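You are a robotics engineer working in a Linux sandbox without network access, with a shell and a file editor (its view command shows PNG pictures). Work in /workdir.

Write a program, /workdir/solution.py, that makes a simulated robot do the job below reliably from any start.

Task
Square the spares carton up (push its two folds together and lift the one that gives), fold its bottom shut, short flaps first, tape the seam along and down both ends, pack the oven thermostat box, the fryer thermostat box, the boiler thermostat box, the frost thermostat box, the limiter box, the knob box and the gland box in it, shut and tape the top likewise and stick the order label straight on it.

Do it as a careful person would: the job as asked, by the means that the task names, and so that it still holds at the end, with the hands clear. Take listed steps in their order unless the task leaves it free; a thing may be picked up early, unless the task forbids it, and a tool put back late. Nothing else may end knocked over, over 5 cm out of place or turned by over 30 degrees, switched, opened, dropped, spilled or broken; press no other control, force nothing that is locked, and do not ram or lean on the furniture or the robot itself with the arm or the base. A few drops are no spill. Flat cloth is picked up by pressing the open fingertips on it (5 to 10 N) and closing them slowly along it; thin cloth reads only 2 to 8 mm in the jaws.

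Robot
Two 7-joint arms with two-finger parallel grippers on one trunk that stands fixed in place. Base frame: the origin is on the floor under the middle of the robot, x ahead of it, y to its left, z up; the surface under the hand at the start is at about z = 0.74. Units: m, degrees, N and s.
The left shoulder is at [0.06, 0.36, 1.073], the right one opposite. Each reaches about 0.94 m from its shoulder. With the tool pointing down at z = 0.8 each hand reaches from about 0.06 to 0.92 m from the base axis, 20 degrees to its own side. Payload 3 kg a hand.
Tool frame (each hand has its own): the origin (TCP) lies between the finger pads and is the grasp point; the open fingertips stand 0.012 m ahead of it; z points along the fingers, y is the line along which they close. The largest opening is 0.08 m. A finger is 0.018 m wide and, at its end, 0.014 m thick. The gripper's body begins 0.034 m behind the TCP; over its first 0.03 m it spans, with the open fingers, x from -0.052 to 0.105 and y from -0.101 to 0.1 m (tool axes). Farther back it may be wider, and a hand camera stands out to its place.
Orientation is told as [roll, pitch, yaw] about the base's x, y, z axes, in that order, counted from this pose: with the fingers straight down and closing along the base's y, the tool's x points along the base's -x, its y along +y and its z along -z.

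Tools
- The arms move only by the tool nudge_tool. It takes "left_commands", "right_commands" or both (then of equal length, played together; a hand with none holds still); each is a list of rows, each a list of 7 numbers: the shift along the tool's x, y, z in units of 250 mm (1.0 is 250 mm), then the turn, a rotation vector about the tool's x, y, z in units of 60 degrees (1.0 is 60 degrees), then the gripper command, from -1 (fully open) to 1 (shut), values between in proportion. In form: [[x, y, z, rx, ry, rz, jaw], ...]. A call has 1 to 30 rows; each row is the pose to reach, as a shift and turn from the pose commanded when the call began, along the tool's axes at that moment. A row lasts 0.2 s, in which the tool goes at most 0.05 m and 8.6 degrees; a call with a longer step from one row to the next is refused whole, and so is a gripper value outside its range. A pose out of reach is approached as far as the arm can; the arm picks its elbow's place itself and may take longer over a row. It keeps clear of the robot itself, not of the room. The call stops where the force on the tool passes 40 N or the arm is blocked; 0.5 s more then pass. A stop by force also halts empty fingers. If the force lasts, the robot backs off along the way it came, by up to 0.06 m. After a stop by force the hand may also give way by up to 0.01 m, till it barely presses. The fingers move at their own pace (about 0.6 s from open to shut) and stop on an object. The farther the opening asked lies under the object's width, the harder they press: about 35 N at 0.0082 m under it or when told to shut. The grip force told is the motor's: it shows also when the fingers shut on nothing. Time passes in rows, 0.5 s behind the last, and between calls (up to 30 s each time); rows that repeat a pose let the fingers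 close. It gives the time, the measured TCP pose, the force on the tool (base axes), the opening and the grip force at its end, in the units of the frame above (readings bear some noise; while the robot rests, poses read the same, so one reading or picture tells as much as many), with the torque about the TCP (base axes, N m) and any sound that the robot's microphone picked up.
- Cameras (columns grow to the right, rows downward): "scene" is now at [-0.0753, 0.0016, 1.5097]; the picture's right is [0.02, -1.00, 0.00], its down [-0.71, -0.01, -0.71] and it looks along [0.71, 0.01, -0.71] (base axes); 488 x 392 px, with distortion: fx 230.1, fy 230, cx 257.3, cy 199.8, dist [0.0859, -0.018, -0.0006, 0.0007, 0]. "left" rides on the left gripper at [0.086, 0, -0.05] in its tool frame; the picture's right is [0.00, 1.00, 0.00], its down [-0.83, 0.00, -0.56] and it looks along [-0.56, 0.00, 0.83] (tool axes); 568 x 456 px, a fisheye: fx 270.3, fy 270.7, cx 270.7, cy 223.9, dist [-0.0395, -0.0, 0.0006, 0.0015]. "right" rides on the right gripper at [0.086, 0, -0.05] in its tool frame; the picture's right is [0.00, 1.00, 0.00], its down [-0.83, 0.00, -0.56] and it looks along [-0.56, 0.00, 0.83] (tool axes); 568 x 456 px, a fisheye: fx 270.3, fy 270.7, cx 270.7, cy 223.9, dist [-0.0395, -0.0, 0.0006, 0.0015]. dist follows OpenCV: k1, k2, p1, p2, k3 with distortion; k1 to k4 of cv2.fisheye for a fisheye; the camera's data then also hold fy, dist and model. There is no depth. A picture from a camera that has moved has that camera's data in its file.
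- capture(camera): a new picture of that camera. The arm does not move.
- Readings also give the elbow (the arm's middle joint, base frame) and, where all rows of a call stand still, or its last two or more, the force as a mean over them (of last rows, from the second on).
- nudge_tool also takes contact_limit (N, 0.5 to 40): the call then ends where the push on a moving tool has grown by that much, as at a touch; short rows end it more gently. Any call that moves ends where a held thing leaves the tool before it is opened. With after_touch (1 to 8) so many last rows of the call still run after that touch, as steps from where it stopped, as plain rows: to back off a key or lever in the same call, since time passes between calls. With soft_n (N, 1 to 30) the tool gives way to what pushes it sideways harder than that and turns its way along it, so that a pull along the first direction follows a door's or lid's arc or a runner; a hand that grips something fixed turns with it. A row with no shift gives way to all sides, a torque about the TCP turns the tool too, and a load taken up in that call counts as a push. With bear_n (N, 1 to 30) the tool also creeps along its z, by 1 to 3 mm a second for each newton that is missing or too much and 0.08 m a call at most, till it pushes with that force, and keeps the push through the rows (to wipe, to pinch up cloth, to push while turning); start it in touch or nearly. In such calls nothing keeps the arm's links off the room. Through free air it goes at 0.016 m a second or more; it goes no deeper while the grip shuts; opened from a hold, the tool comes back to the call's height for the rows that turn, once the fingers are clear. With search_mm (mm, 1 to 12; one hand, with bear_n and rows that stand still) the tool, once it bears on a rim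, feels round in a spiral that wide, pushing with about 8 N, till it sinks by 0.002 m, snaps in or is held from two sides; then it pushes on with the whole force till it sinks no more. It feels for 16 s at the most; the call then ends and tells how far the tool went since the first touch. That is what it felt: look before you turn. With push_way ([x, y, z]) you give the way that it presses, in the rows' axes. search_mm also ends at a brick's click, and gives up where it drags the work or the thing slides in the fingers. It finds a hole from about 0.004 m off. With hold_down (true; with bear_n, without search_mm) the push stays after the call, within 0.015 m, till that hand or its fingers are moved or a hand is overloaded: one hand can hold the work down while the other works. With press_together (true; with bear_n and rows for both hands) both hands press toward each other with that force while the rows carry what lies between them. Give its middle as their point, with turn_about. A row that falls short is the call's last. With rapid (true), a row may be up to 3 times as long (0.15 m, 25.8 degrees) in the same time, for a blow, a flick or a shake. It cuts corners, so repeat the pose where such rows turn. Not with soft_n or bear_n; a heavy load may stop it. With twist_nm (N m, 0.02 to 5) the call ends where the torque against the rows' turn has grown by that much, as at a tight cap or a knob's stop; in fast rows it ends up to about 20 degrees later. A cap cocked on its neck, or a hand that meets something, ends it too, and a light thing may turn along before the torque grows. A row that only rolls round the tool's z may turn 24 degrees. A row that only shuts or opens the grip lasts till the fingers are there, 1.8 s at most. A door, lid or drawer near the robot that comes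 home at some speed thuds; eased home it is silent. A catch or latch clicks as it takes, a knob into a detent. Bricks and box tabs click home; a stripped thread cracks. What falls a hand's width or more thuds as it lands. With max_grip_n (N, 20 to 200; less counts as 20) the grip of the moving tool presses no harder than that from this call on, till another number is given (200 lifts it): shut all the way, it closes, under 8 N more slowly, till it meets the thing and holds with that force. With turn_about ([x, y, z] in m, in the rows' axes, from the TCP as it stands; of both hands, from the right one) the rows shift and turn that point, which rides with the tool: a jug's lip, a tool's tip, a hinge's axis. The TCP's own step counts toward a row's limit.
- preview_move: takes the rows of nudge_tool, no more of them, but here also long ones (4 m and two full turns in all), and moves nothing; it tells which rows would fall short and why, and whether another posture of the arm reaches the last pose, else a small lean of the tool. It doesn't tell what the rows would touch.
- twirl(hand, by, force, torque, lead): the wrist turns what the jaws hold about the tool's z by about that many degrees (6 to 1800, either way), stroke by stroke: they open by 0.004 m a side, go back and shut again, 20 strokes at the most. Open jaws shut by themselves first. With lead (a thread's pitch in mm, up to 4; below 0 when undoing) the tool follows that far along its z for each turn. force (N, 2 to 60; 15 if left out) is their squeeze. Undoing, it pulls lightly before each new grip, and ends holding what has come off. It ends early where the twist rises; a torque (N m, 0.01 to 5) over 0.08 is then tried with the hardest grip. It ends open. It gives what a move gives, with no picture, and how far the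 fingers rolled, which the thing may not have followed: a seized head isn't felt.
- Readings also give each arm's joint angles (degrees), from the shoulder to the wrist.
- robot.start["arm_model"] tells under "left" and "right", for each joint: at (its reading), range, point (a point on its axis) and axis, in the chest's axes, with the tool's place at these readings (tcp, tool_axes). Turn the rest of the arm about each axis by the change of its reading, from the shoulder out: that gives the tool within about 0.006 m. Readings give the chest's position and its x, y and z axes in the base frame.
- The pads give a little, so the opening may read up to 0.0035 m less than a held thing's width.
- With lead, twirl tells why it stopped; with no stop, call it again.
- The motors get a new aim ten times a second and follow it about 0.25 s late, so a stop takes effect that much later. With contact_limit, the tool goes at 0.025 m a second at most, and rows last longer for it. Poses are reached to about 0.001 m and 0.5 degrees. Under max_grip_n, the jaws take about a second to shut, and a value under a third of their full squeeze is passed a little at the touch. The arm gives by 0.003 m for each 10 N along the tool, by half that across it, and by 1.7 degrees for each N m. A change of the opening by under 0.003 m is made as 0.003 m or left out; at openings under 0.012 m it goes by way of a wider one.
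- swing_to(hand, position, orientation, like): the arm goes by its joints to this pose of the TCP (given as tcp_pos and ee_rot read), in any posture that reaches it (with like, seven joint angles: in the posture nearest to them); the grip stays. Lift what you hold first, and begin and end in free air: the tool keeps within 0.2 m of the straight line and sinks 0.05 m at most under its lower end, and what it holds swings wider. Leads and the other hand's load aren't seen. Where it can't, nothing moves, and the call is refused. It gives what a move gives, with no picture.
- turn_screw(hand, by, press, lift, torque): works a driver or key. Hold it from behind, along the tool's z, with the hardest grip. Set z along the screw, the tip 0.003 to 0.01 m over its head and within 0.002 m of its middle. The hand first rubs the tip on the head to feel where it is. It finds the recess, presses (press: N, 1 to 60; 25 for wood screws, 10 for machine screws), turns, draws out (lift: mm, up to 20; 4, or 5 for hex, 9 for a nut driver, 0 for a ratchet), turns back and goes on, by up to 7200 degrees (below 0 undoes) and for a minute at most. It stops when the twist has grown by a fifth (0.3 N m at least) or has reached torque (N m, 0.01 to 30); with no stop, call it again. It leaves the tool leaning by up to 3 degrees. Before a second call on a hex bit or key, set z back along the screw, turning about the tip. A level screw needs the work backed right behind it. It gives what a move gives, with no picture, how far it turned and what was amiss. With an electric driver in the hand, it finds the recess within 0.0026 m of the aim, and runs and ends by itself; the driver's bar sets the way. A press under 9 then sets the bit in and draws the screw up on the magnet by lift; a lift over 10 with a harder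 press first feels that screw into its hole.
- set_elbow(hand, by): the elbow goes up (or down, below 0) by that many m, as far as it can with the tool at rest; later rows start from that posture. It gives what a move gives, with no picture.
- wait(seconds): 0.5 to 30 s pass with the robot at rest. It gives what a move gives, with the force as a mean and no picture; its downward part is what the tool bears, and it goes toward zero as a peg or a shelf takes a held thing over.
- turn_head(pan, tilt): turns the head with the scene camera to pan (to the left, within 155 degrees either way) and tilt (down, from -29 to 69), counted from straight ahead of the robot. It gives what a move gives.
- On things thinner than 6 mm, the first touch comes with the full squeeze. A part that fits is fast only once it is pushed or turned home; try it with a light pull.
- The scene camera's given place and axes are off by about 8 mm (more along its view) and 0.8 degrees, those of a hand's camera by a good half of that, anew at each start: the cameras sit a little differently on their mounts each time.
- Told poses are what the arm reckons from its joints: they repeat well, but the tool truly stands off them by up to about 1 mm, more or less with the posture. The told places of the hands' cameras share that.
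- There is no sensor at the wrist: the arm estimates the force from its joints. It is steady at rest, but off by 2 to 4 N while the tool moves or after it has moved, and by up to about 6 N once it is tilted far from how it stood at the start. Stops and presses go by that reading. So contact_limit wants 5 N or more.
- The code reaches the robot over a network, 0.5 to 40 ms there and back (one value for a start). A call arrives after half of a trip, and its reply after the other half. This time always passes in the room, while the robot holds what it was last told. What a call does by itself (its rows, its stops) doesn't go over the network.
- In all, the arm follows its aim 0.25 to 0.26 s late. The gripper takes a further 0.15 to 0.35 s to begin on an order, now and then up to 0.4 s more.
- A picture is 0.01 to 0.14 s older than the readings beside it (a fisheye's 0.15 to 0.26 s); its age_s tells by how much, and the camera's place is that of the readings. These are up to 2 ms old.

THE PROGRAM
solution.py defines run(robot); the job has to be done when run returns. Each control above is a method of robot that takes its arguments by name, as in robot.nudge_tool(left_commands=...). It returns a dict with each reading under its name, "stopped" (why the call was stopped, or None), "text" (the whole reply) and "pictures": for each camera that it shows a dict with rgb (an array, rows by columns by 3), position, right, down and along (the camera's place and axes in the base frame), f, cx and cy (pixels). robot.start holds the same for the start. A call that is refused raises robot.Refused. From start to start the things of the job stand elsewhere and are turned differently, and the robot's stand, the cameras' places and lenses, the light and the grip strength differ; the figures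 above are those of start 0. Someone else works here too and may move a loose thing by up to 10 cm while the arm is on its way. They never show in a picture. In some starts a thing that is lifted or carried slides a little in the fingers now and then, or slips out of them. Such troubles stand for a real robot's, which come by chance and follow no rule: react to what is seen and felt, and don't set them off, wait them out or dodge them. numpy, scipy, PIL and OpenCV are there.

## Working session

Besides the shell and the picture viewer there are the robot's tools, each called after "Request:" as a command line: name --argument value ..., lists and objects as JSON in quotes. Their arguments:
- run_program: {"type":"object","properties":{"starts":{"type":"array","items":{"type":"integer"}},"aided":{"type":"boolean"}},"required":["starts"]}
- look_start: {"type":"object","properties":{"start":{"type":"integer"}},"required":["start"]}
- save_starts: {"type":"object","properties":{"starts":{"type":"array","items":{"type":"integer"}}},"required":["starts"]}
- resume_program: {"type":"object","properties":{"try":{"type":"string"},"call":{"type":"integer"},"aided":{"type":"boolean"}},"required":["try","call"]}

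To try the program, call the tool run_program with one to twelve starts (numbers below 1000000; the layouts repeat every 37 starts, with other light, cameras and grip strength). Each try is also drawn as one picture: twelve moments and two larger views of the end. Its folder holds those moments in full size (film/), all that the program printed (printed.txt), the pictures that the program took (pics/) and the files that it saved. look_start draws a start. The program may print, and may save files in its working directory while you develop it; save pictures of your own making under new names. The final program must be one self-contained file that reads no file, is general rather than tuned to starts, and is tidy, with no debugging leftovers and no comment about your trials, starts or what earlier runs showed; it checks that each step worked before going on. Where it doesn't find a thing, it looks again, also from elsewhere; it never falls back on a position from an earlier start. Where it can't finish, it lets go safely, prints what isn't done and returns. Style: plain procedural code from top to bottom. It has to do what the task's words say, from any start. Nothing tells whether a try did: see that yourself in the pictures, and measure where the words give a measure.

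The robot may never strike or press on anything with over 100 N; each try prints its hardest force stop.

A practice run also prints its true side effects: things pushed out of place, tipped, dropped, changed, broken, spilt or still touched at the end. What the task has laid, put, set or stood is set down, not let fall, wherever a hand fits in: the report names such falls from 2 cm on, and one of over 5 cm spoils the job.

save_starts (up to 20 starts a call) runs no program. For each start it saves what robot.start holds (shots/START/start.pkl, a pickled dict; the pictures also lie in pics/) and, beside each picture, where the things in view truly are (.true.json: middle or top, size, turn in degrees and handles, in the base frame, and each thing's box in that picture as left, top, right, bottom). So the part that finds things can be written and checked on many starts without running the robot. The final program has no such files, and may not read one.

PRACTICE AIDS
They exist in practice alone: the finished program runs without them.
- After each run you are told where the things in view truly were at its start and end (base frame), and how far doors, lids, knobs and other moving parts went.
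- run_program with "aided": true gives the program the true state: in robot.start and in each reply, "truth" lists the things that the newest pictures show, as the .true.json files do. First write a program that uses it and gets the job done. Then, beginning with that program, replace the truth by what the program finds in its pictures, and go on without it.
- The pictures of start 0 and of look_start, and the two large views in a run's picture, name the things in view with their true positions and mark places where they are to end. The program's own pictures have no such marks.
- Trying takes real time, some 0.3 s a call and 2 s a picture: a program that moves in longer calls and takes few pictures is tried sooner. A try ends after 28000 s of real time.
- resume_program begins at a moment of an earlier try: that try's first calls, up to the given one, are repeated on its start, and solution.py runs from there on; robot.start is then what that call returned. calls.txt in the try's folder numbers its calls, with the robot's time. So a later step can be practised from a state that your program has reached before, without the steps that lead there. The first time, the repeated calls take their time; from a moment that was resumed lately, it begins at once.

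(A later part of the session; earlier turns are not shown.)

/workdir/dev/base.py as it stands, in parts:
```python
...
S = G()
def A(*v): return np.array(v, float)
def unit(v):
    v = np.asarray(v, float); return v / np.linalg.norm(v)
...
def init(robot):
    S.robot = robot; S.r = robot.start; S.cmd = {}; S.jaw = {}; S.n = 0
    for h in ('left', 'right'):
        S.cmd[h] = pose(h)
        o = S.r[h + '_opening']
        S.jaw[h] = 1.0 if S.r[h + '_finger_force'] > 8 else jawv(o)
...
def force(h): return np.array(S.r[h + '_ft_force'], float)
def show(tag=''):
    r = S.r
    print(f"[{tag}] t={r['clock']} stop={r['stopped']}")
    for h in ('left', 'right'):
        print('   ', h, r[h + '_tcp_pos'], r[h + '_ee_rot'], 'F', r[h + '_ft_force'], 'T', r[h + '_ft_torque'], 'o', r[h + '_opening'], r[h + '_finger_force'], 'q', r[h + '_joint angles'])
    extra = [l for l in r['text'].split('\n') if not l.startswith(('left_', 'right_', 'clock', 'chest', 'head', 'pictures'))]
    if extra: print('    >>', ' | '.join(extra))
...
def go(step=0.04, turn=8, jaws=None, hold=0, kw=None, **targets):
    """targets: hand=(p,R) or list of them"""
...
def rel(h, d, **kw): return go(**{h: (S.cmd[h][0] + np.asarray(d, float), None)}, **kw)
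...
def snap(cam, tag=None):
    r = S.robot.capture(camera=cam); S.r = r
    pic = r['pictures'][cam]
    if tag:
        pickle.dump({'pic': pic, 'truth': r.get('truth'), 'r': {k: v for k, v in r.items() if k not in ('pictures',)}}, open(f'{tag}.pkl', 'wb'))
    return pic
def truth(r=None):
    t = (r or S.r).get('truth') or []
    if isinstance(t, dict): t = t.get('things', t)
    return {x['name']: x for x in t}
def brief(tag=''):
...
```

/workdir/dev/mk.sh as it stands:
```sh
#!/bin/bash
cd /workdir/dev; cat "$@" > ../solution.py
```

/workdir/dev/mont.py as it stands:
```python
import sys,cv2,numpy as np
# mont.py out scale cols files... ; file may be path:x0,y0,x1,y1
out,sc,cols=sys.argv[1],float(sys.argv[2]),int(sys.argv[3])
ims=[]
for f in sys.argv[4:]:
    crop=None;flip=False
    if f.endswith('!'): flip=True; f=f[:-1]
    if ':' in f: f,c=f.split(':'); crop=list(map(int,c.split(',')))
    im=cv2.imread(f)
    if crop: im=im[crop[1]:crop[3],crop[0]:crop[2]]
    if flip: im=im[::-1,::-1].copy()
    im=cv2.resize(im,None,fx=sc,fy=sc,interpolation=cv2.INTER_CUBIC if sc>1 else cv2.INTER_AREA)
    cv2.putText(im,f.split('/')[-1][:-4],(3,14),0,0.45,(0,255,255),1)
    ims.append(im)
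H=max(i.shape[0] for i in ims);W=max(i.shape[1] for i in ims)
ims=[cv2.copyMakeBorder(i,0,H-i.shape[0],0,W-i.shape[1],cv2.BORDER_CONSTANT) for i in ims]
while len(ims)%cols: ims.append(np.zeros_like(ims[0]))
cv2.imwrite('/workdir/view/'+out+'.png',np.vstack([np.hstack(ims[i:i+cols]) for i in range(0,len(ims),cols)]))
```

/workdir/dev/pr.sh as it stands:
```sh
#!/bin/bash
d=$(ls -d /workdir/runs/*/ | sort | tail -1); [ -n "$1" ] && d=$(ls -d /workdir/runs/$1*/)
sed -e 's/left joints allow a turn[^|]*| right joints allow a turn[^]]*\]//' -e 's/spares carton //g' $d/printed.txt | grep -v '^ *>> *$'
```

```bash
cd /workdir/dev && cat > e6.py <<'EOF'

def edge_pose(e, inward, lean, cam=1):
    a = np.radians(lean); i = A(*inward); z = i * np.sin(a) + A(0, 0, -np.cos(a)); x = cam * (i * np.cos(a) + A(0, 0, np.sin(a)))
    R = np.column_stack([x, np.cross(z, x), z])
    return e - R @ A(0.009 * cam, 0, 0.012), R
def run(robot):
    init(robot)
    L = lambda y, z, a=11, cam=1: edge_pose(A(0.635, y, z), (0, -1, 0), a, cam)
    Rr = lambda y, z, a=11: edge_pose(A(0.635, y, z), (0, 1, 0), a)
    def arc(th, dy=0, push=0.004):
        c, s = np.cos(np.radians(th)), np.sin(np.radians(th))
        return Rr(-0.05 + dy + push - 0.17 * c, 0.744 + 0.17 * s)
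    S.cmd['left'] = L(0.18, 0.744); S.cmd['right'] = arc(20, 0, 0.01)
    go(left=L(0.186, 0.744), right=arc(30), step=0.005); brief('30')
    go(left=L(0.195, 0.744), right=arc(30, 0, -0.01), step=0.005); brief('rel')
    go(left=L(0.195, 0.80), right=Rr(-0.235, 0.85), step=0.005); brief('rel')
    S.r = robot.wait(seconds=5); brief('wait')
    snap('scene')
EOF
./mk.sh base.py e6.py; cat ../runs/008_start5/calls.txt | tail -6
```

```text
14 15.1 s nudge_tool
15 16.4 s nudge_tool
16 17.8 s nudge_tool
17 17.8 s capture
18 17.8 s capture
19 17.8 s capture
```

Request:
resume_program --try "008_start5" --call 19 --aided true

```text
start 5: the program ran to its end; ended at 29 s after 5 calls; force stops 0; side effects: none; picture: runs/009_start5/film.png
truly, at the start (base frame, m): spares carton middle [0.635, 0.07, 0.742], turned -90.0 degrees; oven thermostat box middle [0.53, 0.245, 0.76], turned -113.0 degrees; spares carton inside top [0.59, 0.07, 0.828], turned -90.0 degrees; fryer thermostat box middle [0.645, 0.265, 0.76], turned -93.0 degrees; boiler thermostat box middle [0.841, 0.105, 0.76], turned 126.0 degrees; frost thermostat box middle [0.593, 0.42, 0.76], turned 90.0 degrees; limiter box middle [0.909, 0.337, 0.758], turned 97.0 degrees; knob box middle [0.897, 0.27, 0.761], turned -177.0 degrees; gland box middle [0.822, 0.192, 0.755], turned 82.0 degrees; order label middle [0.675, -0.485, 0.815], turned -90.0 degrees; spares carton back bottom flap middle [0.541, -0.1, 0.752], turned to 0.0 degrees (shut 90.0, open 0.0); spares carton back wall middle [0.635, -0.1, 0.752], turned to 178.0 degrees (shut 90.0, open 0.0); spares carton front bottom flap middle [0.541, 0.07, 0.742], turned to 0.0 degrees (shut 90.0, open 0.0); spares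 carton back top flap middle [0.729, -0.1, 0.752], turned to 0.0 degrees (shut 90.0, open 0.0); red tape gun middle [0.654, -0.325, 0.769], turned 0.0 degrees; spares carton left bottom flap middle [0.545, 0.105, 0.749], turned to 0.0 degrees (shut 90.0, open 0.0)
truly, at the end (base frame, m): spares carton middle [0.634, 0.073, 0.742], turned -90.0 degrees; oven thermostat box middle [0.53, 0.245, 0.76], turned -113.0 degrees; spares carton inside top [0.59, 0.073, 0.828], turned -90.0 degrees; fryer thermostat box middle [0.645, 0.265, 0.76], turned -93.0 degrees; boiler thermostat box middle [0.841, 0.105, 0.76], turned 126.0 degrees; frost thermostat box middle [0.593, 0.42, 0.76], turned 90.0 degrees; limiter box middle [0.909, 0.337, 0.758], turned 97.0 degrees; knob box middle [0.897, 0.27, 0.761], turned -177.0 degrees; gland box middle [0.822, 0.192, 0.755], turned 82.0 degrees; order label middle [0.675, -0.485, 0.815], turned -90.0 degrees; spares carton left wall middle [0.635, 0.108, 0.749], turned to 2.0 degrees (shut 90.0, open 0.0); red tape gun middle [0.654, -0.325, 0.769], turned -1.0 degrees; spares carton left top flap middle [0.724, 0.108, 0.749], turned to 0.0 degrees (shut 90.0, open 0.0); spares carton left bottom flap middle [0.545, 0.108, 0.749], turned to 0.0 degrees (shut 90.0, open 0.0); spares carton front top flap middle [0.728, 0.072, 0.742], turned to 0.0 degrees (shut 90.0, open 0.0); spares carton front bottom flap middle [0.541, 0.073, 0.742], turned to 0.0 degrees (shut 90.0, open 0.0)
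truly, parts that move: spares carton back bottom flap turns from 90 (shut) to 0 (open) degrees: 0 at the start, 0 to 0 on the way, 0 at the end; spares carton back wall turns from 90 (shut) to 0 (open) degrees: 178 at the start, 150 to 178 on the way, 178 at the end; spares carton front bottom flap turns from 90 (shut) to 0 (open) degrees: 0 at the start, 0 to 0 on the way, 0 at the end; spares carton back top flap turns from 90 (shut) to 0 (open) degrees: 0 at the start, 0 to 0 on the way, 0 at the end; spares carton left bottom flap turns from 90 (shut) to 0 (open) degrees: 0 at the start, 0 to 0 on the way, 0 at the end; spares carton left wall turns from 90 (shut) to 0 (open) degrees: 2 at the start, 2 to 30 on the way, 2 at the end; spares carton left top flap turns from 90 (shut) to 0 (open) degrees: 0 at the start, 0 to 0 on the way, 0 at the end; spares carton front top flap turns from 90 (shut) to 0 (open) degrees: 0 at the start, 0 to 0 on the way, 0 at the end
30 t=19.6  L[0.6359 0.2019 0.7542] F[-1.7 7.3 0.2] o0.0599 R[0.6352 -0.2074 0.8396] F[0.3 -8.9 1.1] o0.0599 
       gun=[0.654, -0.325, 0.769] y-1.0 t0 carton=[0.636, 0.07, 0.742] y-90.0 t0 bw=150.0 in=[0.591, 0.07, 0.828] y-90.0 lbf=0.0 ltf=0.0 lw=30.0 rbf=-0.0
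rel t=20.7  L[0.6349 0.2059 0.7540] F[-1.0 -0.9 1.3] o0.0599 R[0.6346 -0.2182 0.8386] F[0.0 0.2 -0.1] o0.0599 
       gun=[0.654, -0.325, 0.769] y-1.0 t0 carton=[0.634, 0.073, 0.742] y-90.0 t0 bw=178.0 in=[0.59, 0.073, 0.828] y-90.0 lbf=0.0 ltf=0.0 lw=2.0 rbf=-0.1
rel t=23.6  L[0.6348 0.2063 0.8096] F[-1.0 -0.1 -1.1] o0.0599 R[0.6352 -0.2459 0.8593] F[0.3 -0.4 -0.6] o0.0599 
       gun=[0.654, -0.325, 0.769] y-1.0 t0 carton=[0.634, 0.073, 0.742] y-90.0 t0 fbf=0.0 ftf=0.0 in=[0.59, 0.073, 0.828] y-90.0 lbf=0.0 ltf=0.0 lw=2.0
wait t=29.1  L[0.6351 0.2063 0.8098] F[-1.1 -0.2 -1.0] o0.0599 R[0.6352 -0.2458 0.8591] F[0.4 -0.4 -0.9] o0.0599 
       gun=[0.654, -0.325, 0.769] y-1.0 t0 carton=[0.634, 0.073, 0.742] y-90.0 t0 fbf=0.0 ftf=0.0 in=[0.59, 0.073, 0.828] y-90.0 lbf=0.0 ltf=0.0 lw=2.0
```

```bash
cd /workdir/dev && cat > e7.py <<'EOF'

def edge_pose(e, inward, lean, cam=1):
    a = np.radians(lean); i = A(*inward); z = i * np.sin(a) + A(0, 0, -np.cos(a)); x = cam * (i * np.cos(a) + A(0, 0, np.sin(a)))
    R = np.column_stack([x, np.cross(z, x), z])
    return e - R @ A(0.009 * cam, 0, 0.012), R
def run(robot):
    init(robot)
    L = lambda y, z, a=11, cam=1: edge_pose(A(0.635, y, z), (0, -1, 0), a, cam)
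    Rr = lambda y, z, a=11: edge_pose(A(0.635, y, z), (0, 1, 0), a)
    def arc(th, dy=0, push=0.004, lean=11):
        c, s = np.cos(np.radians(th)), np.sin(np.radians(th))
        return Rr(-0.05 + dy + push - 0.17 * c, 0.744 + 0.17 * s - 0.004 * s, lean)
    S.cmd['left'] = L(0.18, 0.744); S.cmd['right'] = arc(20, 0, 0.01)
    for th, dy, a in ((30, 0, 11), (35, -0.06, 18), (45, -0.12, 28), (60, -0.15, 43), (75, -0.15, 57), (85, -0.15, 66), (90, -0.15, 70)):
        zl = 0.7405 + max(0.018 * np.sin(np.radians(a)), 0.041 * np.sin(np.radians(a)) - 0.046 * np.cos(np.radians(a)), 0.06 * np.sin(np.radians(a)) - 0.112 * np.cos(np.radians(a)))
        go(left=L(0.188 + dy + 0.004 * np.sin(np.radians(th)) - (zl - 0.744) / np.tan(np.radians(th)), zl, a), right=arc(th, dy, 0.002), step=0.008, turn=3); brief(f'{th}')
        if S.r['stopped']: break
    show(); snap('scene'); snap('right')
    p = S.cmd['right'][0]
    go(right=(p + A(0, -0.02, 0.0), None), step=0.004); brief('rel')
    go(right=(p + A(0, -0.04, 0.0), None), step=0.004); brief('rel')
    go(right=(p + A(0, -0.06, 0.05), None), step=0.004); brief('rel')
    S.r = robot.wait(seconds=5); brief('wait')
    snap('scene')
EOF
./mk.sh base.py e7.py
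```

```text
(no output)
```

Request:
resume_program --try "008_start5" --call 19 --aided true

```text
start 5: the program ran to its end; ended at 33 s after 9 calls; force stops 1, the hardest at 40 N; side effects: none; picture: runs/010_start5/film.png
truly, at the start (base frame, m): spares carton middle [0.635, 0.07, 0.742], turned -90.0 degrees; oven thermostat box middle [0.53, 0.245, 0.76], turned -113.0 degrees; spares carton inside top [0.59, 0.07, 0.828], turned -90.0 degrees; fryer thermostat box middle [0.645, 0.265, 0.76], turned -93.0 degrees; boiler thermostat box middle [0.841, 0.105, 0.76], turned 126.0 degrees; frost thermostat box middle [0.593, 0.42, 0.76], turned 90.0 degrees; limiter box middle [0.909, 0.337, 0.758], turned 97.0 degrees; knob box middle [0.897, 0.27, 0.761], turned -177.0 degrees; gland box middle [0.822, 0.192, 0.755], turned 82.0 degrees; order label middle [0.675, -0.485, 0.815], turned -90.0 degrees; spares carton back bottom flap middle [0.541, -0.1, 0.752], turned to 0.0 degrees (shut 90.0, open 0.0); spares carton back wall middle [0.635, -0.1, 0.752], turned to 178.0 degrees (shut 90.0, open 0.0); spares carton front bottom flap middle [0.541, 0.07, 0.742], turned to 0.0 degrees (shut 90.0, open 0.0); spares carton back top flap middle [0.729, -0.1, 0.752], turned to 0.0 degrees (shut 90.0, open 0.0); red tape gun middle [0.654, -0.325, 0.769], turned 0.0 degrees; spares carton left bottom flap middle [0.545, 0.105, 0.749], turned to 0.0 degrees (shut 90.0, open 0.0)
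truly, at the end (base frame, m): oven thermostat box middle [0.53, 0.245, 0.76], turned -113.0 degrees; spares carton inside top [0.59, 0.012, 0.831], turned -90.0 degrees; fryer thermostat box middle [0.645, 0.265, 0.76], turned -93.0 degrees; boiler thermostat box middle [0.841, 0.105, 0.76], turned 126.0 degrees; frost thermostat box middle [0.593, 0.42, 0.76], turned 90.0 degrees; knob box middle [0.897, 0.27, 0.761], turned -177.0 degrees; gland box middle [0.822, 0.192, 0.755], turned 82.0 degrees; order label middle [0.675, -0.485, 0.815], turned -90.0 degrees; spares carton left wall middle [0.635, 0.049, 0.771], turned to 16.0 degrees (shut 90.0, open 0.0); spares carton left top flap middle [0.725, 0.05, 0.771], turned to 0.1 degrees (shut 90.0, open 0.0); spares carton left bottom flap middle [0.545, 0.049, 0.771], turned to -0.1 degrees (shut 90.0, open 0.0); red tape gun middle [0.654, -0.326, 0.769], turned -1.0 degrees; spares carton front bottom flap middle [0.541, 0.009, 0.745], turned to 1.0 degrees (shut 90.0, open 0.0); spares carton back wall middle [0.635, -0.152, 0.799], turned to 164.0 degrees (shut 90.0, open 0.0); spares carton right bottom flap middle [0.546, -0.192, 0.773], turned to -0.1 degrees (shut 90.0, open 0.0); spares carton back bottom flap middle [0.542, -0.153, 0.799], turned to 0.1 degrees (shut 90.0, open 0.0)
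truly, parts that move: spares carton back bottom flap turns from 90 (shut) to 0 (open) degrees: 0 at the start, 0 to 0.1 on the way, 0.1 at the end; spares carton back wall turns from 90 (shut) to 0 (open) degrees: 178 at the start, 147.5 to 178 on the way, 164 at the end; spares carton front bottom flap turns from 90 (shut) to 0 (open) degrees: 0 at the start, 0 to 1 on the way, 1 at the end; spares carton back top flap turns from 90 (shut) to 0 (open) degrees: 0 at the start, 0 to 0.2 on the way, 0.2 at the end; spares carton left bottom flap turns from 90 (shut) to 0 (open) degrees: 0 at the start, -0.1 to 0 on the way, -0.1 at the end; spares carton left wall turns from 90 (shut) to 0 (open) degrees: 20.3 at the start, 16 to 32.5 on the way, 16 at the end; spares carton left top flap turns from 90 (shut) to 0 (open) degrees: 0 at the start, 0 to 0.1 on the way, 0.1 at the end; spares carton right bottom flap turns from 90 (shut) to 0 (open) degrees: -0 at the start, -0.1 to -0 on the way, -0.1 at the end
the tool passed its limit at 40 N (the readings are from after the stop); the commanded pose is now the measured one L[0.6352 0.1489 0.7543] F[-0.9 1.2 0.2] o0.0599 R[0.6348 -0.2572 0.8493] F[-0.5 -3.6 0.2] o0.0599 stops so far: 1, the hardest at 40 N | stopped in row 8 (left hand): the force on the tool passed its limit at 40 N (the readings are from after the stop); the commanded pose is now the measured one
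       gun=[0.654, -0.325, 0.769] y-1.0 t0 bbf=0.0 btf=0.0 bw=147.5 in=[0.591, 0.017, 0.831] y-90.0 lbf=0.0 ltf=0.0 lw=32.5 rbf=-0.0
[] t=21.4 stop=stopped in row 8 (left hand): the force on the tool passed its limit at 40 N (the readings are from after the stop); the commanded pose is now the measured one
    left [0.6352, 0.1489, 0.7543] [0.0, 17.1, 90.1] F [-0.9, 1.2, 0.2] T [0.2, -0.13, -0.12] o 0.0599 0.1 q [8.2, 40.8, 10.8, 113.1, 24.1, 23.5, 84.3]
    right [0.6348, -0.2572, 0.8493] [-0.2, 10.9, -90.1] F [-0.5, -3.6, 0.2] T [-0.01, -0.11, -0.05] o 0.0599 0.0 q [14.3, 25.2, -5.6, 120.2, 23.2, 35.3, 80.2]
    >> left joints allow a turn about the tool's z of: [350.0, -50.0] | right joints allow a turn about the tool's z of: [50.0, -340.0] | stops so far: 1, the hardest at 40 N | stopped in row 8 (left hand): the force on the tool passed its limit at 40 N (the readings are from after the stop); the commanded pose is now the measured one
rel t=23.0  L[0.6353 0.1476 0.7546] F[-0.5 -1.0 -0.3] o0.0599 R[0.6350 -0.2765 0.8496] F[-0.8 -0.6 -1.5] o0.0599 stops so far: 1, the hardest at 40 N
       gun=[0.654, -0.326, 0.769] y-1.0 t0 bbf=0.1 btf=0.2 bw=164.0 in=[0.59, 0.012, 0.831] y-90.0 lbf=-0.1 ltf=0.1 lw=16.0 rbf=-0.1
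rel t=24.5  L[0.6353 0.1476 0.7546] F[-0.5 -1.0 -0.3] o0.0599 R[0.6348 -0.2962 0.8494] F[-0.2 -0.2 -1.2] o0.0599 stops so far: 1, the hardest at 40 N
       gun=[0.654, -0.326, 0.769] y-1.0 t0 bbf=0.1 bw=164.0 fbf=1.0 in=[0.59, 0.012, 0.831] y-90.0 lbf=-0.1 ltf=0.1 lw=16.0 rbf=-0.1
rel t=27.9  L[0.6353 0.1476 0.7546] F[-0.1 -1.0 -0.5] o0.0599 R[0.6354 -0.3165 0.8991] F[-0.9 0.2 -0.4] o0.0599 stops so far: 1, the hardest at 40 N
       gun=[0.654, -0.326, 0.769] y-1.0 t0 bbf=0.1 bw=164.0 fbf=1.0 in=[0.59, 0.012, 0.831] y-90.0 lbf=-0.1 ltf=0.1 lw=16.0 rbf=-0.1
wait t=33.4  L[0.6353 0.1476 0.7546] F[-0.3 -1.1 -0.4] o0.0599 R[0.6355 -0.3165 0.8995] F[-0.5 0.2 -0.1] o0.0599 stops so far: 1, the hardest at 40 N
       gun=[0.654, -0.326, 0.769] y-1.0 t0 bbf=0.1 bw=164.0 fbf=1.0 in=[0.59, 0.012, 0.831] y-90.0 lbf=-0.1 ltf=0.1 lw=16.0 rbf=-0.1
```

```bash
/workdir/dev/pr.sh | cut -c1-220; cd $(ls -d /workdir/runs/*/ | tail -1)pics; ls *.png
```

```text
30 t=19.2  L[0.6356 0.2032 0.7542] F[-2.6 2.8 -0.5] o0.0599 R[0.6348 -0.2076 0.8380] F[0.1 -4.2 -0.8] o0.0599 
       gun=[0.654, -0.325, 0.769] y-1.0 t0 bbf=0.0 btf=0.0 bw=151.2 in=[0.591, 0.072, 0.829] y-90.0 lbf=0.0 ltf=0.0 lw=28.8 rbf=-0.0
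35 t=21.4 STOP stopped in row 8 (left hand): the force on the tool passed its limit at 40 N (the readings are from after the stop); the commanded pose is now the measured one L[0.6352 0.1489 0.7543] F[-0.9 1.2 0.2] o0.05
       gun=[0.654, -0.325, 0.769] y-1.0 t0 bbf=0.0 btf=0.0 bw=147.5 in=[0.591, 0.017, 0.831] y-90.0 lbf=0.0 ltf=0.0 lw=32.5 rbf=-0.0
[] t=21.4 stop=stopped in row 8 (left hand): the force on the tool passed its limit at 40 N (the readings are from after the stop); the commanded pose is now the measured one
    left [0.6352, 0.1489, 0.7543] [0.0, 17.1, 90.1] F [-0.9, 1.2, 0.2] T [0.2, -0.13, -0.12] o 0.0599 0.1 q [8.2, 40.8, 10.8, 113.1, 24.1, 23.5, 84.3]
    right [0.6348, -0.2572, 0.8493] [-0.2, 10.9, -90.1] F [-0.5, -3.6, 0.2] T [-0.01, -0.11, -0.05] o 0.0599 0.0 q [14.3, 25.2, -5.6, 120.2, 23.2, 35.3, 80.2]
    >>  | stops so far: 1, the hardest at 40 N | stopped in row 8 (left hand): the force on the tool passed its limit at 40 N (the readings are from after the stop); the commanded pose is now the measured one
rel t=23.0  L[0.6353 0.1476 0.7546] F[-0.5 -1.0 -0.3] o0.0599 R[0.6350 -0.2765 0.8496] F[-0.8 -0.6 -1.5] o0.0599 stops so far: 1, the hardest at 40 N
       gun=[0.654, -0.326, 0.769] y-1.0 t0 bbf=0.1 btf=0.2 bw=164.0 in=[0.59, 0.012, 0.831] y-90.0 lbf=-0.1 ltf=0.1 lw=16.0 rbf=-0.1
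rel t=24.5  L[0.6353 0.1476 0.7546] F[-0.5 -1.0 -0.3] o0.0599 R[0.6348 -0.2962 0.8494] F[-0.2 -0.2 -1.2] o0.0599 stops so far: 1, the hardest at 40 N
       gun=[0.654, -0.326, 0.769] y-1.0 t0 bbf=0.1 bw=164.0 fbf=1.0 in=[0.59, 0.012, 0.831] y-90.0 lbf=-0.1 ltf=0.1 lw=16.0 rbf=-0.1
rel t=27.9  L[0.6353 0.1476 0.7546] F[-0.1 -1.0 -0.5] o0.0599 R[0.6354 -0.3165 0.8991] F[-0.9 0.2 -0.4] o0.0599 stops so far: 1, the hardest at 40 N
       gun=[0.654, -0.326, 0.769] y-1.0 t0 bbf=0.1 bw=164.0 fbf=1.0 in=[0.59, 0.012, 0.831] y-90.0 lbf=-0.1 ltf=0.1 lw=16.0 rbf=-0.1
wait t=33.4  L[0.6353 0.1476 0.7546] F[-0.3 -1.1 -0.4] o0.0599 R[0.6355 -0.3165 0.8995] F[-0.5 0.2 -0.1] o0.0599 stops so far: 1, the hardest at 40 N
       gun=[0.654, -0.326, 0.769] y-1.0 t0 bbf=0.1 bw=164.0 fbf=1.0 in=[0.59, 0.012, 0.831] y-90.0 lbf=-0.1 ltf=0.1 lw=16.0 rbf=-0.1
024_scene.png
027_scene.png
028_right.png
035_scene.png
```

```bash
cd /workdir/dev && cat > e7.py <<'EOF'

def edge_pose(e, inward, lean, cam=1):
    a = np.radians(lean); i = A(*inward); z = i * np.sin(a) + A(0, 0, -np.cos(a)); x = cam * (i * np.cos(a) + A(0, 0, np.sin(a)))
    R = np.column_stack([x, np.cross(z, x), z])
    return e - R @ A(0.009 * cam, 0, 0.012), R
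def run(robot):
    init(robot)
    L = lambda y, z, a=11, cam=1: edge_pose(A(0.635, y, z), (0, -1, 0), a, cam)
    Rr = lambda y, z, a=11: edge_pose(A(0.635, y, z), (0, 1, 0), a)
    def state(th, phi, yc, aL, aR, push):
        c = A(yc, 0.744); l = c + 0.24 * A(np.cos(np.radians(phi)), np.sin(np.radians(phi)))
        r = c + 0.17 * A(-np.cos(np.radians(th - phi)), np.sin(np.radians(th - phi)))
        d = unit(r - l) * push
        return L(*(l + d), aL), Rr(*(r - d), aR)
    S.cmd['left'] = L(0.18, 0.744); S.cmd['right'] = Rr(-0.04 - 0.17 * np.cos(np.radians(20)), 0.744 + 0.17 * np.sin(np.radians(20)))
    for th, phi, yc, aL, aR in ((30, 3, -0.05, 11, 11), (40, 10, -0.05, 15, 11), (50, 16, -0.06, 20, 15), (60, 22, -0.06, 25, 20), (75, 30, -0.06, 32, 25), (90, 35, -0.06, 42, 30), (100, 40, -0.06, 45, 35)):
        l, r = state(th, phi, yc, aL, aR, 0.003)
        go(left=l, right=r, step=0.006, turn=3); brief(f'{th}')
        if S.r['stopped']: break
    snap('scene'); snap('right'); snap('left')
    for th, phi, yc, aL, aR in ((95, 37, -0.06, 45, 35), (90, 35, -0.06, 45, 35), (85, 33, -0.06, 45, 35), (80, 31, -0.06, 45, 35), (75, 29, -0.06, 45, 35), (70, 27, -0.06, 45, 35)):
        l, r = state(th, phi, yc, aL, aR, 0.0)
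        go(left=l, right=r, step=0.006, turn=3); brief(f'{th}')
    snap('scene')
EOF
./mk.sh base.py e7.py
```

```text
(no output)
```

Request:
resume_program --try "008_start5" --call 19 --aided true

```text
start 5: the program ran to its end; ended at 34 s after 17 calls; force stops 0; side effects: sp carton is still touched; sp carton back is still touched; sp carton left is still touched; picture: runs/011_start5/film.png
truly, at the start (base frame, m): spares carton middle [0.635, 0.07, 0.742], turned -90.0 degrees; oven thermostat box middle [0.53, 0.245, 0.76], turned -113.0 degrees; spares carton inside top [0.59, 0.07, 0.828], turned -90.0 degrees; fryer thermostat box middle [0.645, 0.265, 0.76], turned -93.0 degrees; boiler thermostat box middle [0.841, 0.105, 0.76], turned 126.0 degrees; frost thermostat box middle [0.593, 0.42, 0.76], turned 90.0 degrees; limiter box middle [0.909, 0.337, 0.758], turned 97.0 degrees; knob box middle [0.897, 0.27, 0.761], turned -177.0 degrees; gland box middle [0.822, 0.192, 0.755], turned 82.0 degrees; order label middle [0.675, -0.485, 0.815], turned -90.0 degrees; spares carton back bottom flap middle [0.541, -0.1, 0.752], turned to 0.0 degrees (shut 90.0, open 0.0); spares carton back wall middle [0.635, -0.1, 0.752], turned to 178.0 degrees (shut 90.0, open 0.0); spares carton front bottom flap middle [0.541, 0.07, 0.742], turned to 0.0 degrees (shut 90.0, open 0.0); spares carton back top flap middle [0.729, -0.1, 0.752], turned to 0.0 degrees (shut 90.0, open 0.0); red tape gun middle [0.654, -0.325, 0.769], turned 0.0 degrees; spares carton left bottom flap middle [0.545, 0.105, 0.749], turned to 0.0 degrees (shut 90.0, open 0.0)
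truly, at the end (base frame, m): spares carton middle [0.635, 0.048, 0.796], turned -90.0 degrees; oven thermostat box middle [0.53, 0.245, 0.76], turned -113.0 degrees; spares carton inside top [0.59, 0.009, 0.873], turned -90.0 degrees; fryer thermostat box middle [0.645, 0.265, 0.76], turned -93.0 degrees; boiler thermostat box middle [0.841, 0.105, 0.76], turned 126.0 degrees; frost thermostat box middle [0.593, 0.42, 0.76], turned 90.0 degrees; knob box middle [0.897, 0.27, 0.761], turned -177.0 degrees; gland box middle [0.822, 0.192, 0.755], turned 82.0 degrees; order label middle [0.675, -0.485, 0.815], turned -90.0 degrees; spares carton left wall middle [0.635, 0.093, 0.911], turned to 69.5 degrees (shut 90.0, open 0.0); spares carton right wall middle [0.634, -0.123, 0.799], turned to 69.5 degrees (shut 90.0, open 0.0); spares carton left top flap middle [0.725, 0.093, 0.911], turned to 0.0 degrees (shut 90.0, open 0.0); spares carton back wall middle [0.634, -0.078, 0.914], turned to 110.5 degrees (shut 90.0, open 0.0); spares carton left bottom flap middle [0.545, 0.093, 0.911], turned to 0.0 degrees (shut 90.0, open 0.0); spares carton right bottom flap middle [0.544, -0.123, 0.799], turned to -0.0 degrees (shut 90.0, open 0.0); spares carton back top flap middle [0.728, -0.079, 0.914], turned to 0.0 degrees (shut 90.0, open 0.0)
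truly, parts that move: spares carton back bottom flap turns from 90 (shut) to 0 (open) degrees: 0 at the start, 0 to 0 on the way, 0 at the end; spares carton back wall turns from 90 (shut) to 0 (open) degrees: 178 at the start, 78.6 to 178 on the way, 110.5 at the end; spares carton front bottom flap turns from 90 (shut) to 0 (open) degrees: 0 at the start, 0 to 0 on the way, 0 at the end; spares carton back top flap turns from 90 (shut) to 0 (open) degrees: 0 at the start, 0 to 0 on the way, 0 at the end; spares carton left bottom flap turns from 90 (shut) to 0 (open) degrees: 0 at the start, 0 to 0 on the way, 0 at the end; spares carton left wall turns from 90 (shut) to 0 (open) degrees: 20.3 at the start, 20.3 to 101.4 on the way, 69.5 at the end; spares carton left top flap turns from 90 (shut) to 0 (open) degrees: 0 at the start, 0 to 0 on the way, 0 at the end; spares carton right bottom flap turns from 90 (shut) to 0 (open) degrees: -0 at the start, -0 to -0 on the way, -0 at the end
n=[0.654, -0.325, 0.769] y-1.0 t0 bbf=0.0 btf=0.0 bw=130.1 in=[0.59, 0.033, 0.858] y-90.0 lbf=0.0 ltf=0.0 lw=49.9 rbf=-0.0
60 t=23.5  L[0.6363 0.1758 0.8411] F[-1.8 5.2 -1.1] o0.0599 R[0.6354 -0.2057 0.8577] F[0.2 -6.8 1.5] o0.0599 
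       gun=[0.654, -0.325, 0.769] y-1.0 t0 bbf=0.0 btf=0.0 bw=119.8 in=[0.591, 0.019, 0.867] y-90.0 lbf=0.0 ltf=0.0 lw=60.2 rbf=-0.0
75 t=25.3  L[0.6353 0.1612 0.8696] F[0.5 5.2 0.0] o0.0599 R[0.6357 -0.1925 0.8723] F[-0.8 -5.4 1.6] o0.0599 
       bbf=0.0 btf=0.0 bw=104.3 fbf=0.0 in=[0.59, 0.001, 0.877] y-90.0 lbf=0.0 ltf=0.0 lw=75.7 rbf=-0.0
90 t=26.8  L[0.6357 0.1500 0.8852] F[-0.5 2.4 -0.2] o0.0599 R[0.6353 -0.1696 0.8900] F[-1.6 -3.4 1.8] o0.0599 
       bbf=0.0 btf=0.0 bw=88.9 fbf=0.0 in=[0.59, -0.012, 0.882] y-90.0 lbf=0.0 ltf=0.0 lw=91.1 rbf=-0.0
100 t=28.1  L[0.6354 0.1373 0.9007] F[-0.4 2.2 1.1] o0.0599 R[0.6354 -0.1574 0.8970] F[-2.3 -4.1 2.9] o0.0603 
       bbf=0.0 btf=0.0 bw=78.7 fbf=0.0 in=[0.59, -0.024, 0.885] y-90.0 lbf=0.0 ltf=0.0 lw=101.3 rbf=-0.0
95 t=29.3  L[0.6353 0.1468 0.8902] F[0.1 0.0 -1.7] o0.0599 R[0.6351 -0.1643 0.8924] F[-1.3 -1.2 -1.4] o0.0599 
       carton=[0.635, 0.037, 0.814] y-90.0 t37 bw=85.2 in=[0.59, -0.015, 0.883] y-90.0 lbf=0.0 ltf=0.0 lw=94.8 rbf=-0.0 rtf=-0.0 rw=94.8
90 t=30.2  L[0.6355 0.1517 0.8839] F[-2.2 -0.4 -0.6] o0.0599 R[0.6348 -0.1714 0.8874] F[-1.4 -1.3 -0.5] o0.0599 
       carton=[0.635, 0.04, 0.811] y-90.0 t35 bw=90.1 in=[0.59, -0.01, 0.882] y-90.0 lbf=0.0 ltf=0.0 lw=89.9 rbf=-0.0 rtf=-0.0 rw=89.9
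85 t=31.2  L[0.6353 0.1567 0.8770] F[-1.5 -0.5 -1.5] o0.0599 R[0.6346 -0.1788 0.8820] F[-2.0 -1.3 -1.3] o0.0599 
       carton=[0.635, 0.042, 0.807] y-90.0 t33 bw=95.4 in=[0.59, -0.005, 0.88] y-90.0 lbf=0.0 ltf=0.0 lw=84.6 rbf=-0.0 rtf=-0.0 rw=84.6
80 t=32.1  L[0.6352 0.1610 0.8698] F[-1.7 -1.0 -1.8] o0.0599 R[0.6351 -0.1856 0.8764] F[-0.7 -0.5 -2.0] o0.0599 
       carton=[0.635, 0.044, 0.804] y-90.0 t31 bw=100.4 in=[0.59, 0.0, 0.878] y-90.0 lbf=0.0 ltf=0.0 lw=79.6 rbf=-0.0 rtf=-0.0 rw=79.6
75 t=33.0  L[0.6353 0.1654 0.8624] F[-1.2 -1.2 -1.6] o0.0599 R[0.6350 -0.1925 0.8703] F[-1.2 -0.8 -0.4] o0.0599 
       carton=[0.635, 0.047, 0.8] y-90.0 t29 bw=105.6 in=[0.59, 0.005, 0.876] y-90.0 lbf=0.0 ltf=0.0 lw=74.4 rbf=-0.0 rtf=-0.0 rw=74.4
70 t=33.9  L[0.6351 0.1692 0.8545] F[-1.4 -1.4 -0.9] o0.0599 R[0.6348 -0.1985 0.8643] F[-1.9 0.0 -1.7] o0.0599 
       carton=[0.635, 0.048, 0.796] y-90.0 t27 bw=110.5 in=[0.59, 0.009, 0.873] y-90.0 lbf=0.0 ltf=0.0 lw=69.5 rbf=-0.0 rtf=-0.0 rw=69.5
```

```bash
/workdir/dev/pr.sh | cut -c1-220 | head -16; cd $(ls -d /workdir/runs/*/ | tail -1)pics; python3 /workdir/dev/mont.py a 1 4 $(ls *.png | tail -4)
```

```text
30 t=19.1  L[0.6354 0.2015 0.7666] F[-1.5 6.5 -2.3] o0.0599 R[0.6350 -0.2123 0.8304] F[-0.3 -6.5 0.4] o0.0599 
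       gun=[0.654, -0.325, 0.769] y-1.0 t0 bbf=0.0 btf=0.0 bw=150.6 in=[0.59, 0.066, 0.835] y-90.0 lbf=0.0 ltf=0.0 lw=29.4 rbf=-0.0
40 t=20.7  L[0.6357 0.1984 0.7951] F[-1.0 6.6 -0.1] o0.0599 R[0.6352 -0.2083 0.8390] F[0.5 -6.8 1.0] o0.0599 
       gun=[0.654, -0.325, 0.769] y-1.0 t0 bbf=0.0 btf=0.0 bw=140.4 in=[0.591, 0.053, 0.848] y-90.0 lbf=0.0 ltf=0.0 lw=39.6 rbf=-0.0
50 t=22.2  L[0.6355 0.1843 0.8186] F[0.2 5.5 -0.3] o0.0599 R[0.6356 -0.2115 0.8483] F[-0.2 -4.3 -0.2] o0.0599 
       gun=[0.654, -0.325, 0.769] y-1.0 t0 bbf=0.0 btf=0.0 bw=130.1 in=[0.59, 0.033, 0.858] y-90.0 lbf=0.0 ltf=0.0 lw=49.9 rbf=-0.0
60 t=23.5  L[0.6363 0.1758 0.8411] F[-1.8 5.2 -1.1] o0.0599 R[0.6354 -0.2057 0.8577] F[0.2 -6.8 1.5] o0.0599 
       gun=[0.654, -0.325, 0.769] y-1.0 t0 bbf=0.0 btf=0.0 bw=119.8 in=[0.591, 0.019, 0.867] y-90.0 lbf=0.0 ltf=0.0 lw=60.2 rbf=-0.0
75 t=25.3  L[0.6353 0.1612 0.8696] F[0.5 5.2 0.0] o0.0599 R[0.6357 -0.1925 0.8723] F[-0.8 -5.4 1.6] o0.0599 
       bbf=0.0 btf=0.0 bw=104.3 fbf=0.0 in=[0.59, 0.001, 0.877] y-90.0 lbf=0.0 ltf=0.0 lw=75.7 rbf=-0.0
90 t=26.8  L[0.6357 0.1500 0.8852] F[-0.5 2.4 -0.2] o0.0599 R[0.6353 -0.1696 0.8900] F[-1.6 -3.4 1.8] o0.0599 
       bbf=0.0 btf=0.0 bw=88.9 fbf=0.0 in=[0.59, -0.012, 0.882] y-90.0 lbf=0.0 ltf=0.0 lw=91.1 rbf=-0.0
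100 t=28.1  L[0.6354 0.1373 0.9007] F[-0.4 2.2 1.1] o0.0599 R[0.6354 -0.1574 0.8970] F[-2.3 -4.1 2.9] o0.0603 
       bbf=0.0 btf=0.0 bw=78.7 fbf=0.0 in=[0.59, -0.024, 0.885] y-90.0 lbf=0.0 ltf=0.0 lw=101.3 rbf=-0.0
95 t=29.3  L[0.6353 0.1468 0.8902] F[0.1 0.0 -1.7] o0.0599 R[0.6351 -0.1643 0.8924] F[-1.3 -1.2 -1.4] o0.0599 
       carton=[0.635, 0.037, 0.814] y-90.0 t37 bw=85.2 in=[0.59, -0.015, 0.883] y-90.0 lbf=0.0 ltf=0.0 lw=94.8 rbf=-0.0 rtf=-0.0 rw=94.8
```

View /workdir/view/a.png

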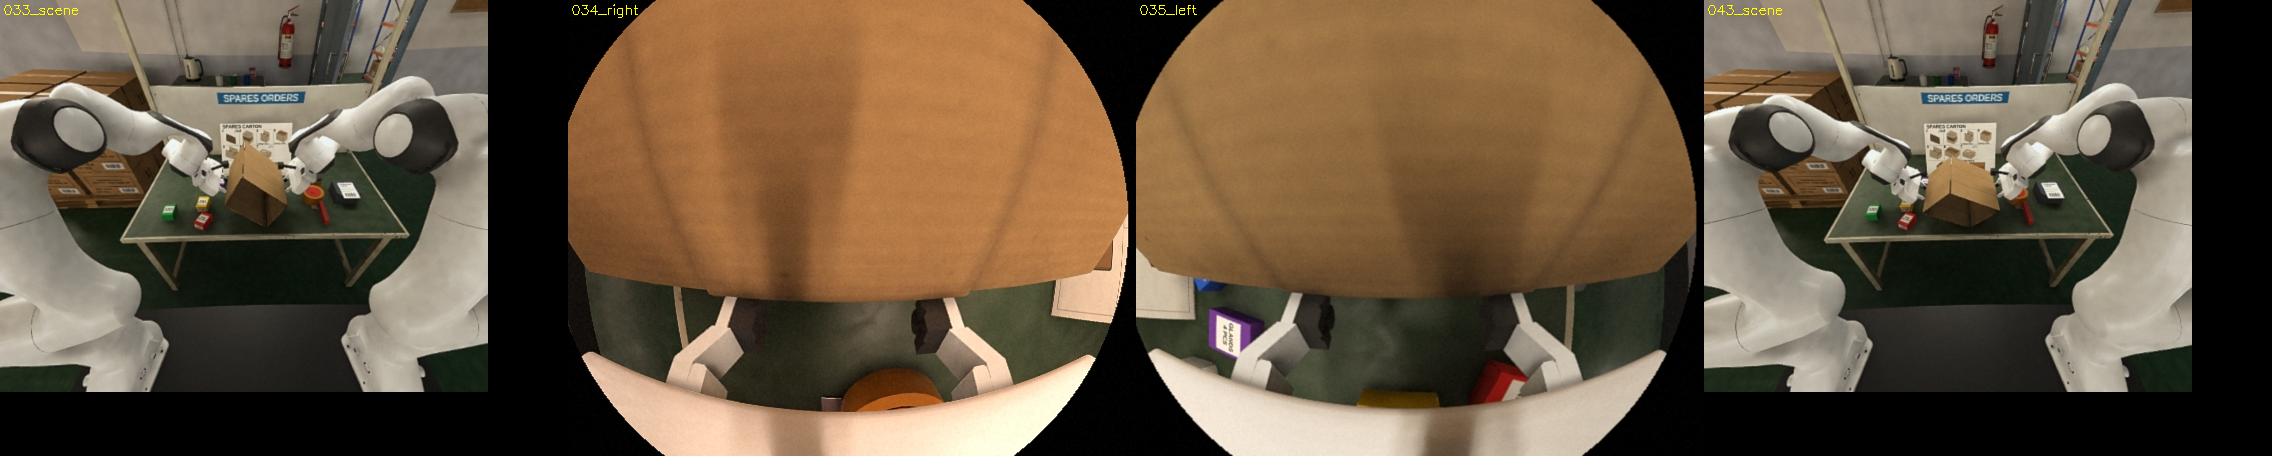

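```bash
cd /workdir/dev && cat >> base.py <<'EOF'
def mini(tag, *names):
    T = truth(); g = lambda v: '[' + ' '.join(f'{x:.1f}' for x in v) + ']'
    short = {''.join(w[0] for w in n[14:].split()): t['now'] for n, t in T.items() if n.startswith('spares carton') and 'now' in t}
    if 'lw' not in short and 'bw' in short: short['lw'] = round(180 - short['bw'], 1)
    if 'lw' not in short and 'rw' in short: short['lw'] = short['rw']
    c = T.get('spares carton inside', {})
    print(tag, 'STOP ' + S.r['stopped'][:70] if S.r['stopped'] else '', g(force('left')), g(force('right')), ' '.join(f'{n}={short.get(n)}' for n in names), c.get('top'), c.get('yaw'))
EOF
cat > e8.py <<'EOF'

def edge_pose(e, inward, lean, cam=1):
    a = np.radians(lean); i = A(*inward); z = i * np.sin(a) + A(0, 0, -np.cos(a)); x = cam * (i * np.cos(a) + A(0, 0, np.sin(a)))
    R = np.column_stack([x, np.cross(z, x), z])
    return e - R @ A(0.009 * cam, 0, 0.012), R
def run(robot):
    init(robot)
    L = lambda y, z, a=11, cam=1: edge_pose(A(0.635, y, z), (0, -1, 0), a, cam)
    Rr = lambda y, z, a=11: edge_pose(A(0.635, y, z), (0, 1, 0), a)
    def state(th, phi, yc, aL, aR, push):
        c = A(yc, 0.744); l = c + 0.24 * A(np.cos(np.radians(phi)), np.sin(np.radians(phi)))
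        r = c + 0.17 * A(-np.cos(np.radians(th - phi)), np.sin(np.radians(th - phi)))
        d = unit(r - l) * push
        return L(*(l + d), aL), Rr(*(r - d), aR)
    S.cmd['left'], S.cmd['right'] = state(100, 40, -0.06, 45, 35, 0.003)
    for th, phi, yc, aL, aR in ((110, 42, -0.06, 55, 35), (120, 44, -0.06, 65, 35), (130, 45, -0.06, 72, 35), (140, 47, -0.06, 80, 35)):
        l, r = state(th, phi, yc, aL, aR, 0.002)
        go(left=l, right=r, step=0.006, turn=3); mini(f'{th}', 'lw')
        if S.r['stopped']: break
    snap('scene')
    for th, phi, yc, aL, aR in ((130, 45, -0.06, 72, 35), (120, 44, -0.06, 65, 35), (110, 42, -0.06, 55, 35), (100, 40, -0.06, 45, 35), (90, 35, -0.06, 45, 35), (80, 31, -0.06, 45, 35), (70, 27, -0.06, 45, 35)):
        l, r = state(th, phi, yc, aL, aR, 0.0)
        go(left=l, right=r, step=0.006, turn=3); mini(f'{th}', 'lw')
    snap('scene')
EOF
./mk.sh base.py e8.py; cat ../runs/011_start5/calls.txt | tr '\n' ';'
```

```text
1 3.0 s nudge_tool;2 5.2 s nudge_tool;3 5.2 s capture;4 5.2 s capture;5 6.6 s nudge_tool;6 7.7 s nudge_tool;7 8.8 s nudge_tool;8 9.9 s nudge_tool;9 11.1 s nudge_tool;10 11.1 s capture;11 11.1 s capture;12 12.4 s nudge_tool;13 13.8 s nudge_tool;14 15.1 s nudge_tool;15 16.4 s nudge_tool;16 17.8 s nudge_tool;17 17.8 s capture;18 17.8 s capture;19 17.8 s capture;20 19.1 s nudge_tool;21 20.7 s nudge_tool;22 22.2 s nudge_tool;23 23.5 s nudge_tool;24 25.3 s nudge_tool;25 26.8 s nudge_tool;26 28.1 s nudge_tool;27 28.1 s capture;28 28.1 s capture;29 28.2 s capture;30 29.3 s nudge_tool;31 30.2 s nudge_tool;32 31.2 s nudge_tool;33 32.1 s nudge_tool;34 33.0 s nudge_tool;35 33.9 s nudge_tool;36 34.0 s capture;
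```

Request:
resume_program --try "011_start5" --call 29 --aided true

```text
start 5: the program ran to its end; ended at 43 s after 13 calls; force stops 0; side effects: sp carton back is still touched; sp carton left is still touched; picture: runs/012_start5/film.png
truly, at the start (base frame, m): spares carton middle [0.635, 0.07, 0.742], turned -90.0 degrees; oven thermostat box middle [0.53, 0.245, 0.76], turned -113.0 degrees; spares carton inside top [0.59, 0.07, 0.828], turned -90.0 degrees; fryer thermostat box middle [0.645, 0.265, 0.76], turned -93.0 degrees; boiler thermostat box middle [0.841, 0.105, 0.76], turned 126.0 degrees; frost thermostat box middle [0.593, 0.42, 0.76], turned 90.0 degrees; limiter box middle [0.909, 0.337, 0.758], turned 97.0 degrees; knob box middle [0.897, 0.27, 0.761], turned -177.0 degrees; gland box middle [0.822, 0.192, 0.755], turned 82.0 degrees; order label middle [0.675, -0.485, 0.815], turned -90.0 degrees; spares carton back bottom flap middle [0.541, -0.1, 0.752], turned to 0.0 degrees (shut 90.0, open 0.0); spares carton back wall middle [0.635, -0.1, 0.752], turned to 178.0 degrees (shut 90.0, open 0.0); spares carton front bottom flap middle [0.541, 0.07, 0.742], turned to 0.0 degrees (shut 90.0, open 0.0); spares carton back top flap middle [0.729, -0.1, 0.752], turned to 0.0 degrees (shut 90.0, open 0.0); red tape gun middle [0.654, -0.325, 0.769], turned 0.0 degrees; spares carton left bottom flap middle [0.545, 0.105, 0.749], turned to 0.0 degrees (shut 90.0, open 0.0)
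truly, at the end (base frame, m): spares carton middle [0.634, 0.048, 0.796], turned -90.0 degrees; oven thermostat box middle [0.53, 0.245, 0.76], turned -113.0 degrees; spares carton inside top [0.59, 0.009, 0.873], turned -90.0 degrees; fryer thermostat box middle [0.645, 0.265, 0.76], turned -93.0 degrees; boiler thermostat box middle [0.841, 0.105, 0.76], turned 126.0 degrees; frost thermostat box middle [0.593, 0.42, 0.76], turned 90.0 degrees; knob box middle [0.897, 0.27, 0.761], turned -177.0 degrees; gland box middle [0.822, 0.192, 0.755], turned 82.0 degrees; order label middle [0.675, -0.485, 0.815], turned -90.0 degrees; spares carton left wall middle [0.634, 0.093, 0.911], turned to 69.5 degrees (shut 90.0, open 0.0); spares carton right wall middle [0.634, -0.123, 0.799], turned to 69.5 degrees (shut 90.0, open 0.0); spares carton left top flap middle [0.724, 0.093, 0.911], turned to 0.0 degrees (shut 90.0, open 0.0); spares carton back wall middle [0.634, -0.079, 0.914], turned to 110.5 degrees (shut 90.0, open 0.0); spares carton left bottom flap middle [0.544, 0.093, 0.911], turned to 0.0 degrees (shut 90.0, open 0.0); spares carton right bottom flap middle [0.544, -0.123, 0.799], turned to -0.0 degrees (shut 90.0, open 0.0); spares carton back top flap middle [0.728, -0.079, 0.914], turned to 0.0 degrees (shut 90.0, open 0.0)
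truly, parts that move: spares carton back bottom flap turns from 90 (shut) to 0 (open) degrees: 0 at the start, 0 to 0 on the way, 0 at the end; spares carton back wall turns from 90 (shut) to 0 (open) degrees: 178 at the start, 45 to 178 on the way, 110.5 at the end; spares carton front bottom flap turns from 90 (shut) to 0 (open) degrees: 0 at the start, 0 to 0 on the way, 0 at the end; spares carton back top flap turns from 90 (shut) to 0 (open) degrees: 0 at the start, 0 to 0 on the way, 0 at the end; spares carton left bottom flap turns from 90 (shut) to 0 (open) degrees: 0 at the start, 0 to 0 on the way, 0 at the end; spares carton left wall turns from 90 (shut) to 0 (open) degrees: 20.3 at the start, 20.3 to 135 on the way, 69.5 at the end; spares carton left top flap turns from 90 (shut) to 0 (open) degrees: 0 at the start, 0 to 0 on the way, 0 at the end; spares carton right bottom flap turns from 90 (shut) to 0 (open) degrees: -0 at the start, -0 to -0 on the way, -0 at the end
110  [-1.0 0.7 -1.1] [-0.7 -2.9 2.3] lw=111.0 [0.59, -0.029, 0.886] -90.0
120  [-3.8 3.1 -1.1] [-3.6 -3.2 2.3] lw=121.5 [0.59, -0.035, 0.887] -90.0
130  [-2.0 0.7 -0.3] [-1.5 -3.3 2.1] lw=132.0 [0.59, -0.038, 0.888] -90.0
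140  [-2.0 17.5 -3.1] [-1.4 -22.1 0.5] lw=135.0 [0.592, -0.033, 0.888] -90.0
130  [-1.8 -0.2 -1.7] [-0.6 -0.8 -0.1] lw=131.1 None None
120  [-2.7 -1.8 -2.4] [-2.0 -0.4 -2.4] lw=120.7 None None
110  [-1.4 -0.7 -0.6] [-0.9 -1.5 -1.0] lw=110.7 None None
100  [-1.5 -0.6 -1.5] [-1.9 -0.5 -2.1] lw=100.0 None None
90  [-0.9 -1.1 -1.5] [-1.4 -1.0 -1.2] lw=89.9 None None
80  [-1.5 0.0 -0.9] [-0.5 -0.1 -0.8] lw=79.7 [0.589, 0.0, 0.878] -90.0
70  [-1.1 -1.2 -1.3] [-1.3 0.1 -1.6] lw=69.5 [0.59, 0.009, 0.873] -90.0
```

```bash
cd /workdir/dev && python3 - <<'EOF'
s=open('e8.py').read()
i=s.index("    S.cmd['left'], S.cmd['right'] = state(100")
s=s[:i]+'''    S.cmd['left'], S.cmd['right'] = state(100, 40, -0.06, 45, 35, 0.003)
    for th, phi, yc, aL, aR in ((110, 42, -0.06, 55, 35), (120, 44, -0.06, 65, 35), (130, 45, -0.06, 72, 35), (115, 38, -0.09, 72, 35), (100, 28, -0.12, 68, 35), (95, 18, -0.15, 68, 35), (93, 8, -0.16, 68, 35)):
        l, r = state(th, phi, yc, aL, aR, 0.002)
        go(left=l, right=r, step=0.006, turn=3); mini(f'{th}', 'lw')
        if S.r['stopped']: break
    snap('scene')
    rel('left', (0, 0.02, 0.0), step=0.002); mini('relL', 'lw')
    rel('left', (0, 0.02, 0.04), step=0.01); mini('relL', 'lw')
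    for k in range(5):
        rel('right', (0, -0.015, 0.002), step=0.003); mini('relR', 'lw')
    rel('right', (0, -0.03, 0.08), step=0.02); mini('relR', 'lw')
    S.r = robot.wait(seconds=10); mini('wait', 'lw')
    snap('scene')
'''
open('e9.py','w').write(s)
EOF
./mk.sh base.py e9.py
```

```text
(no output)
```

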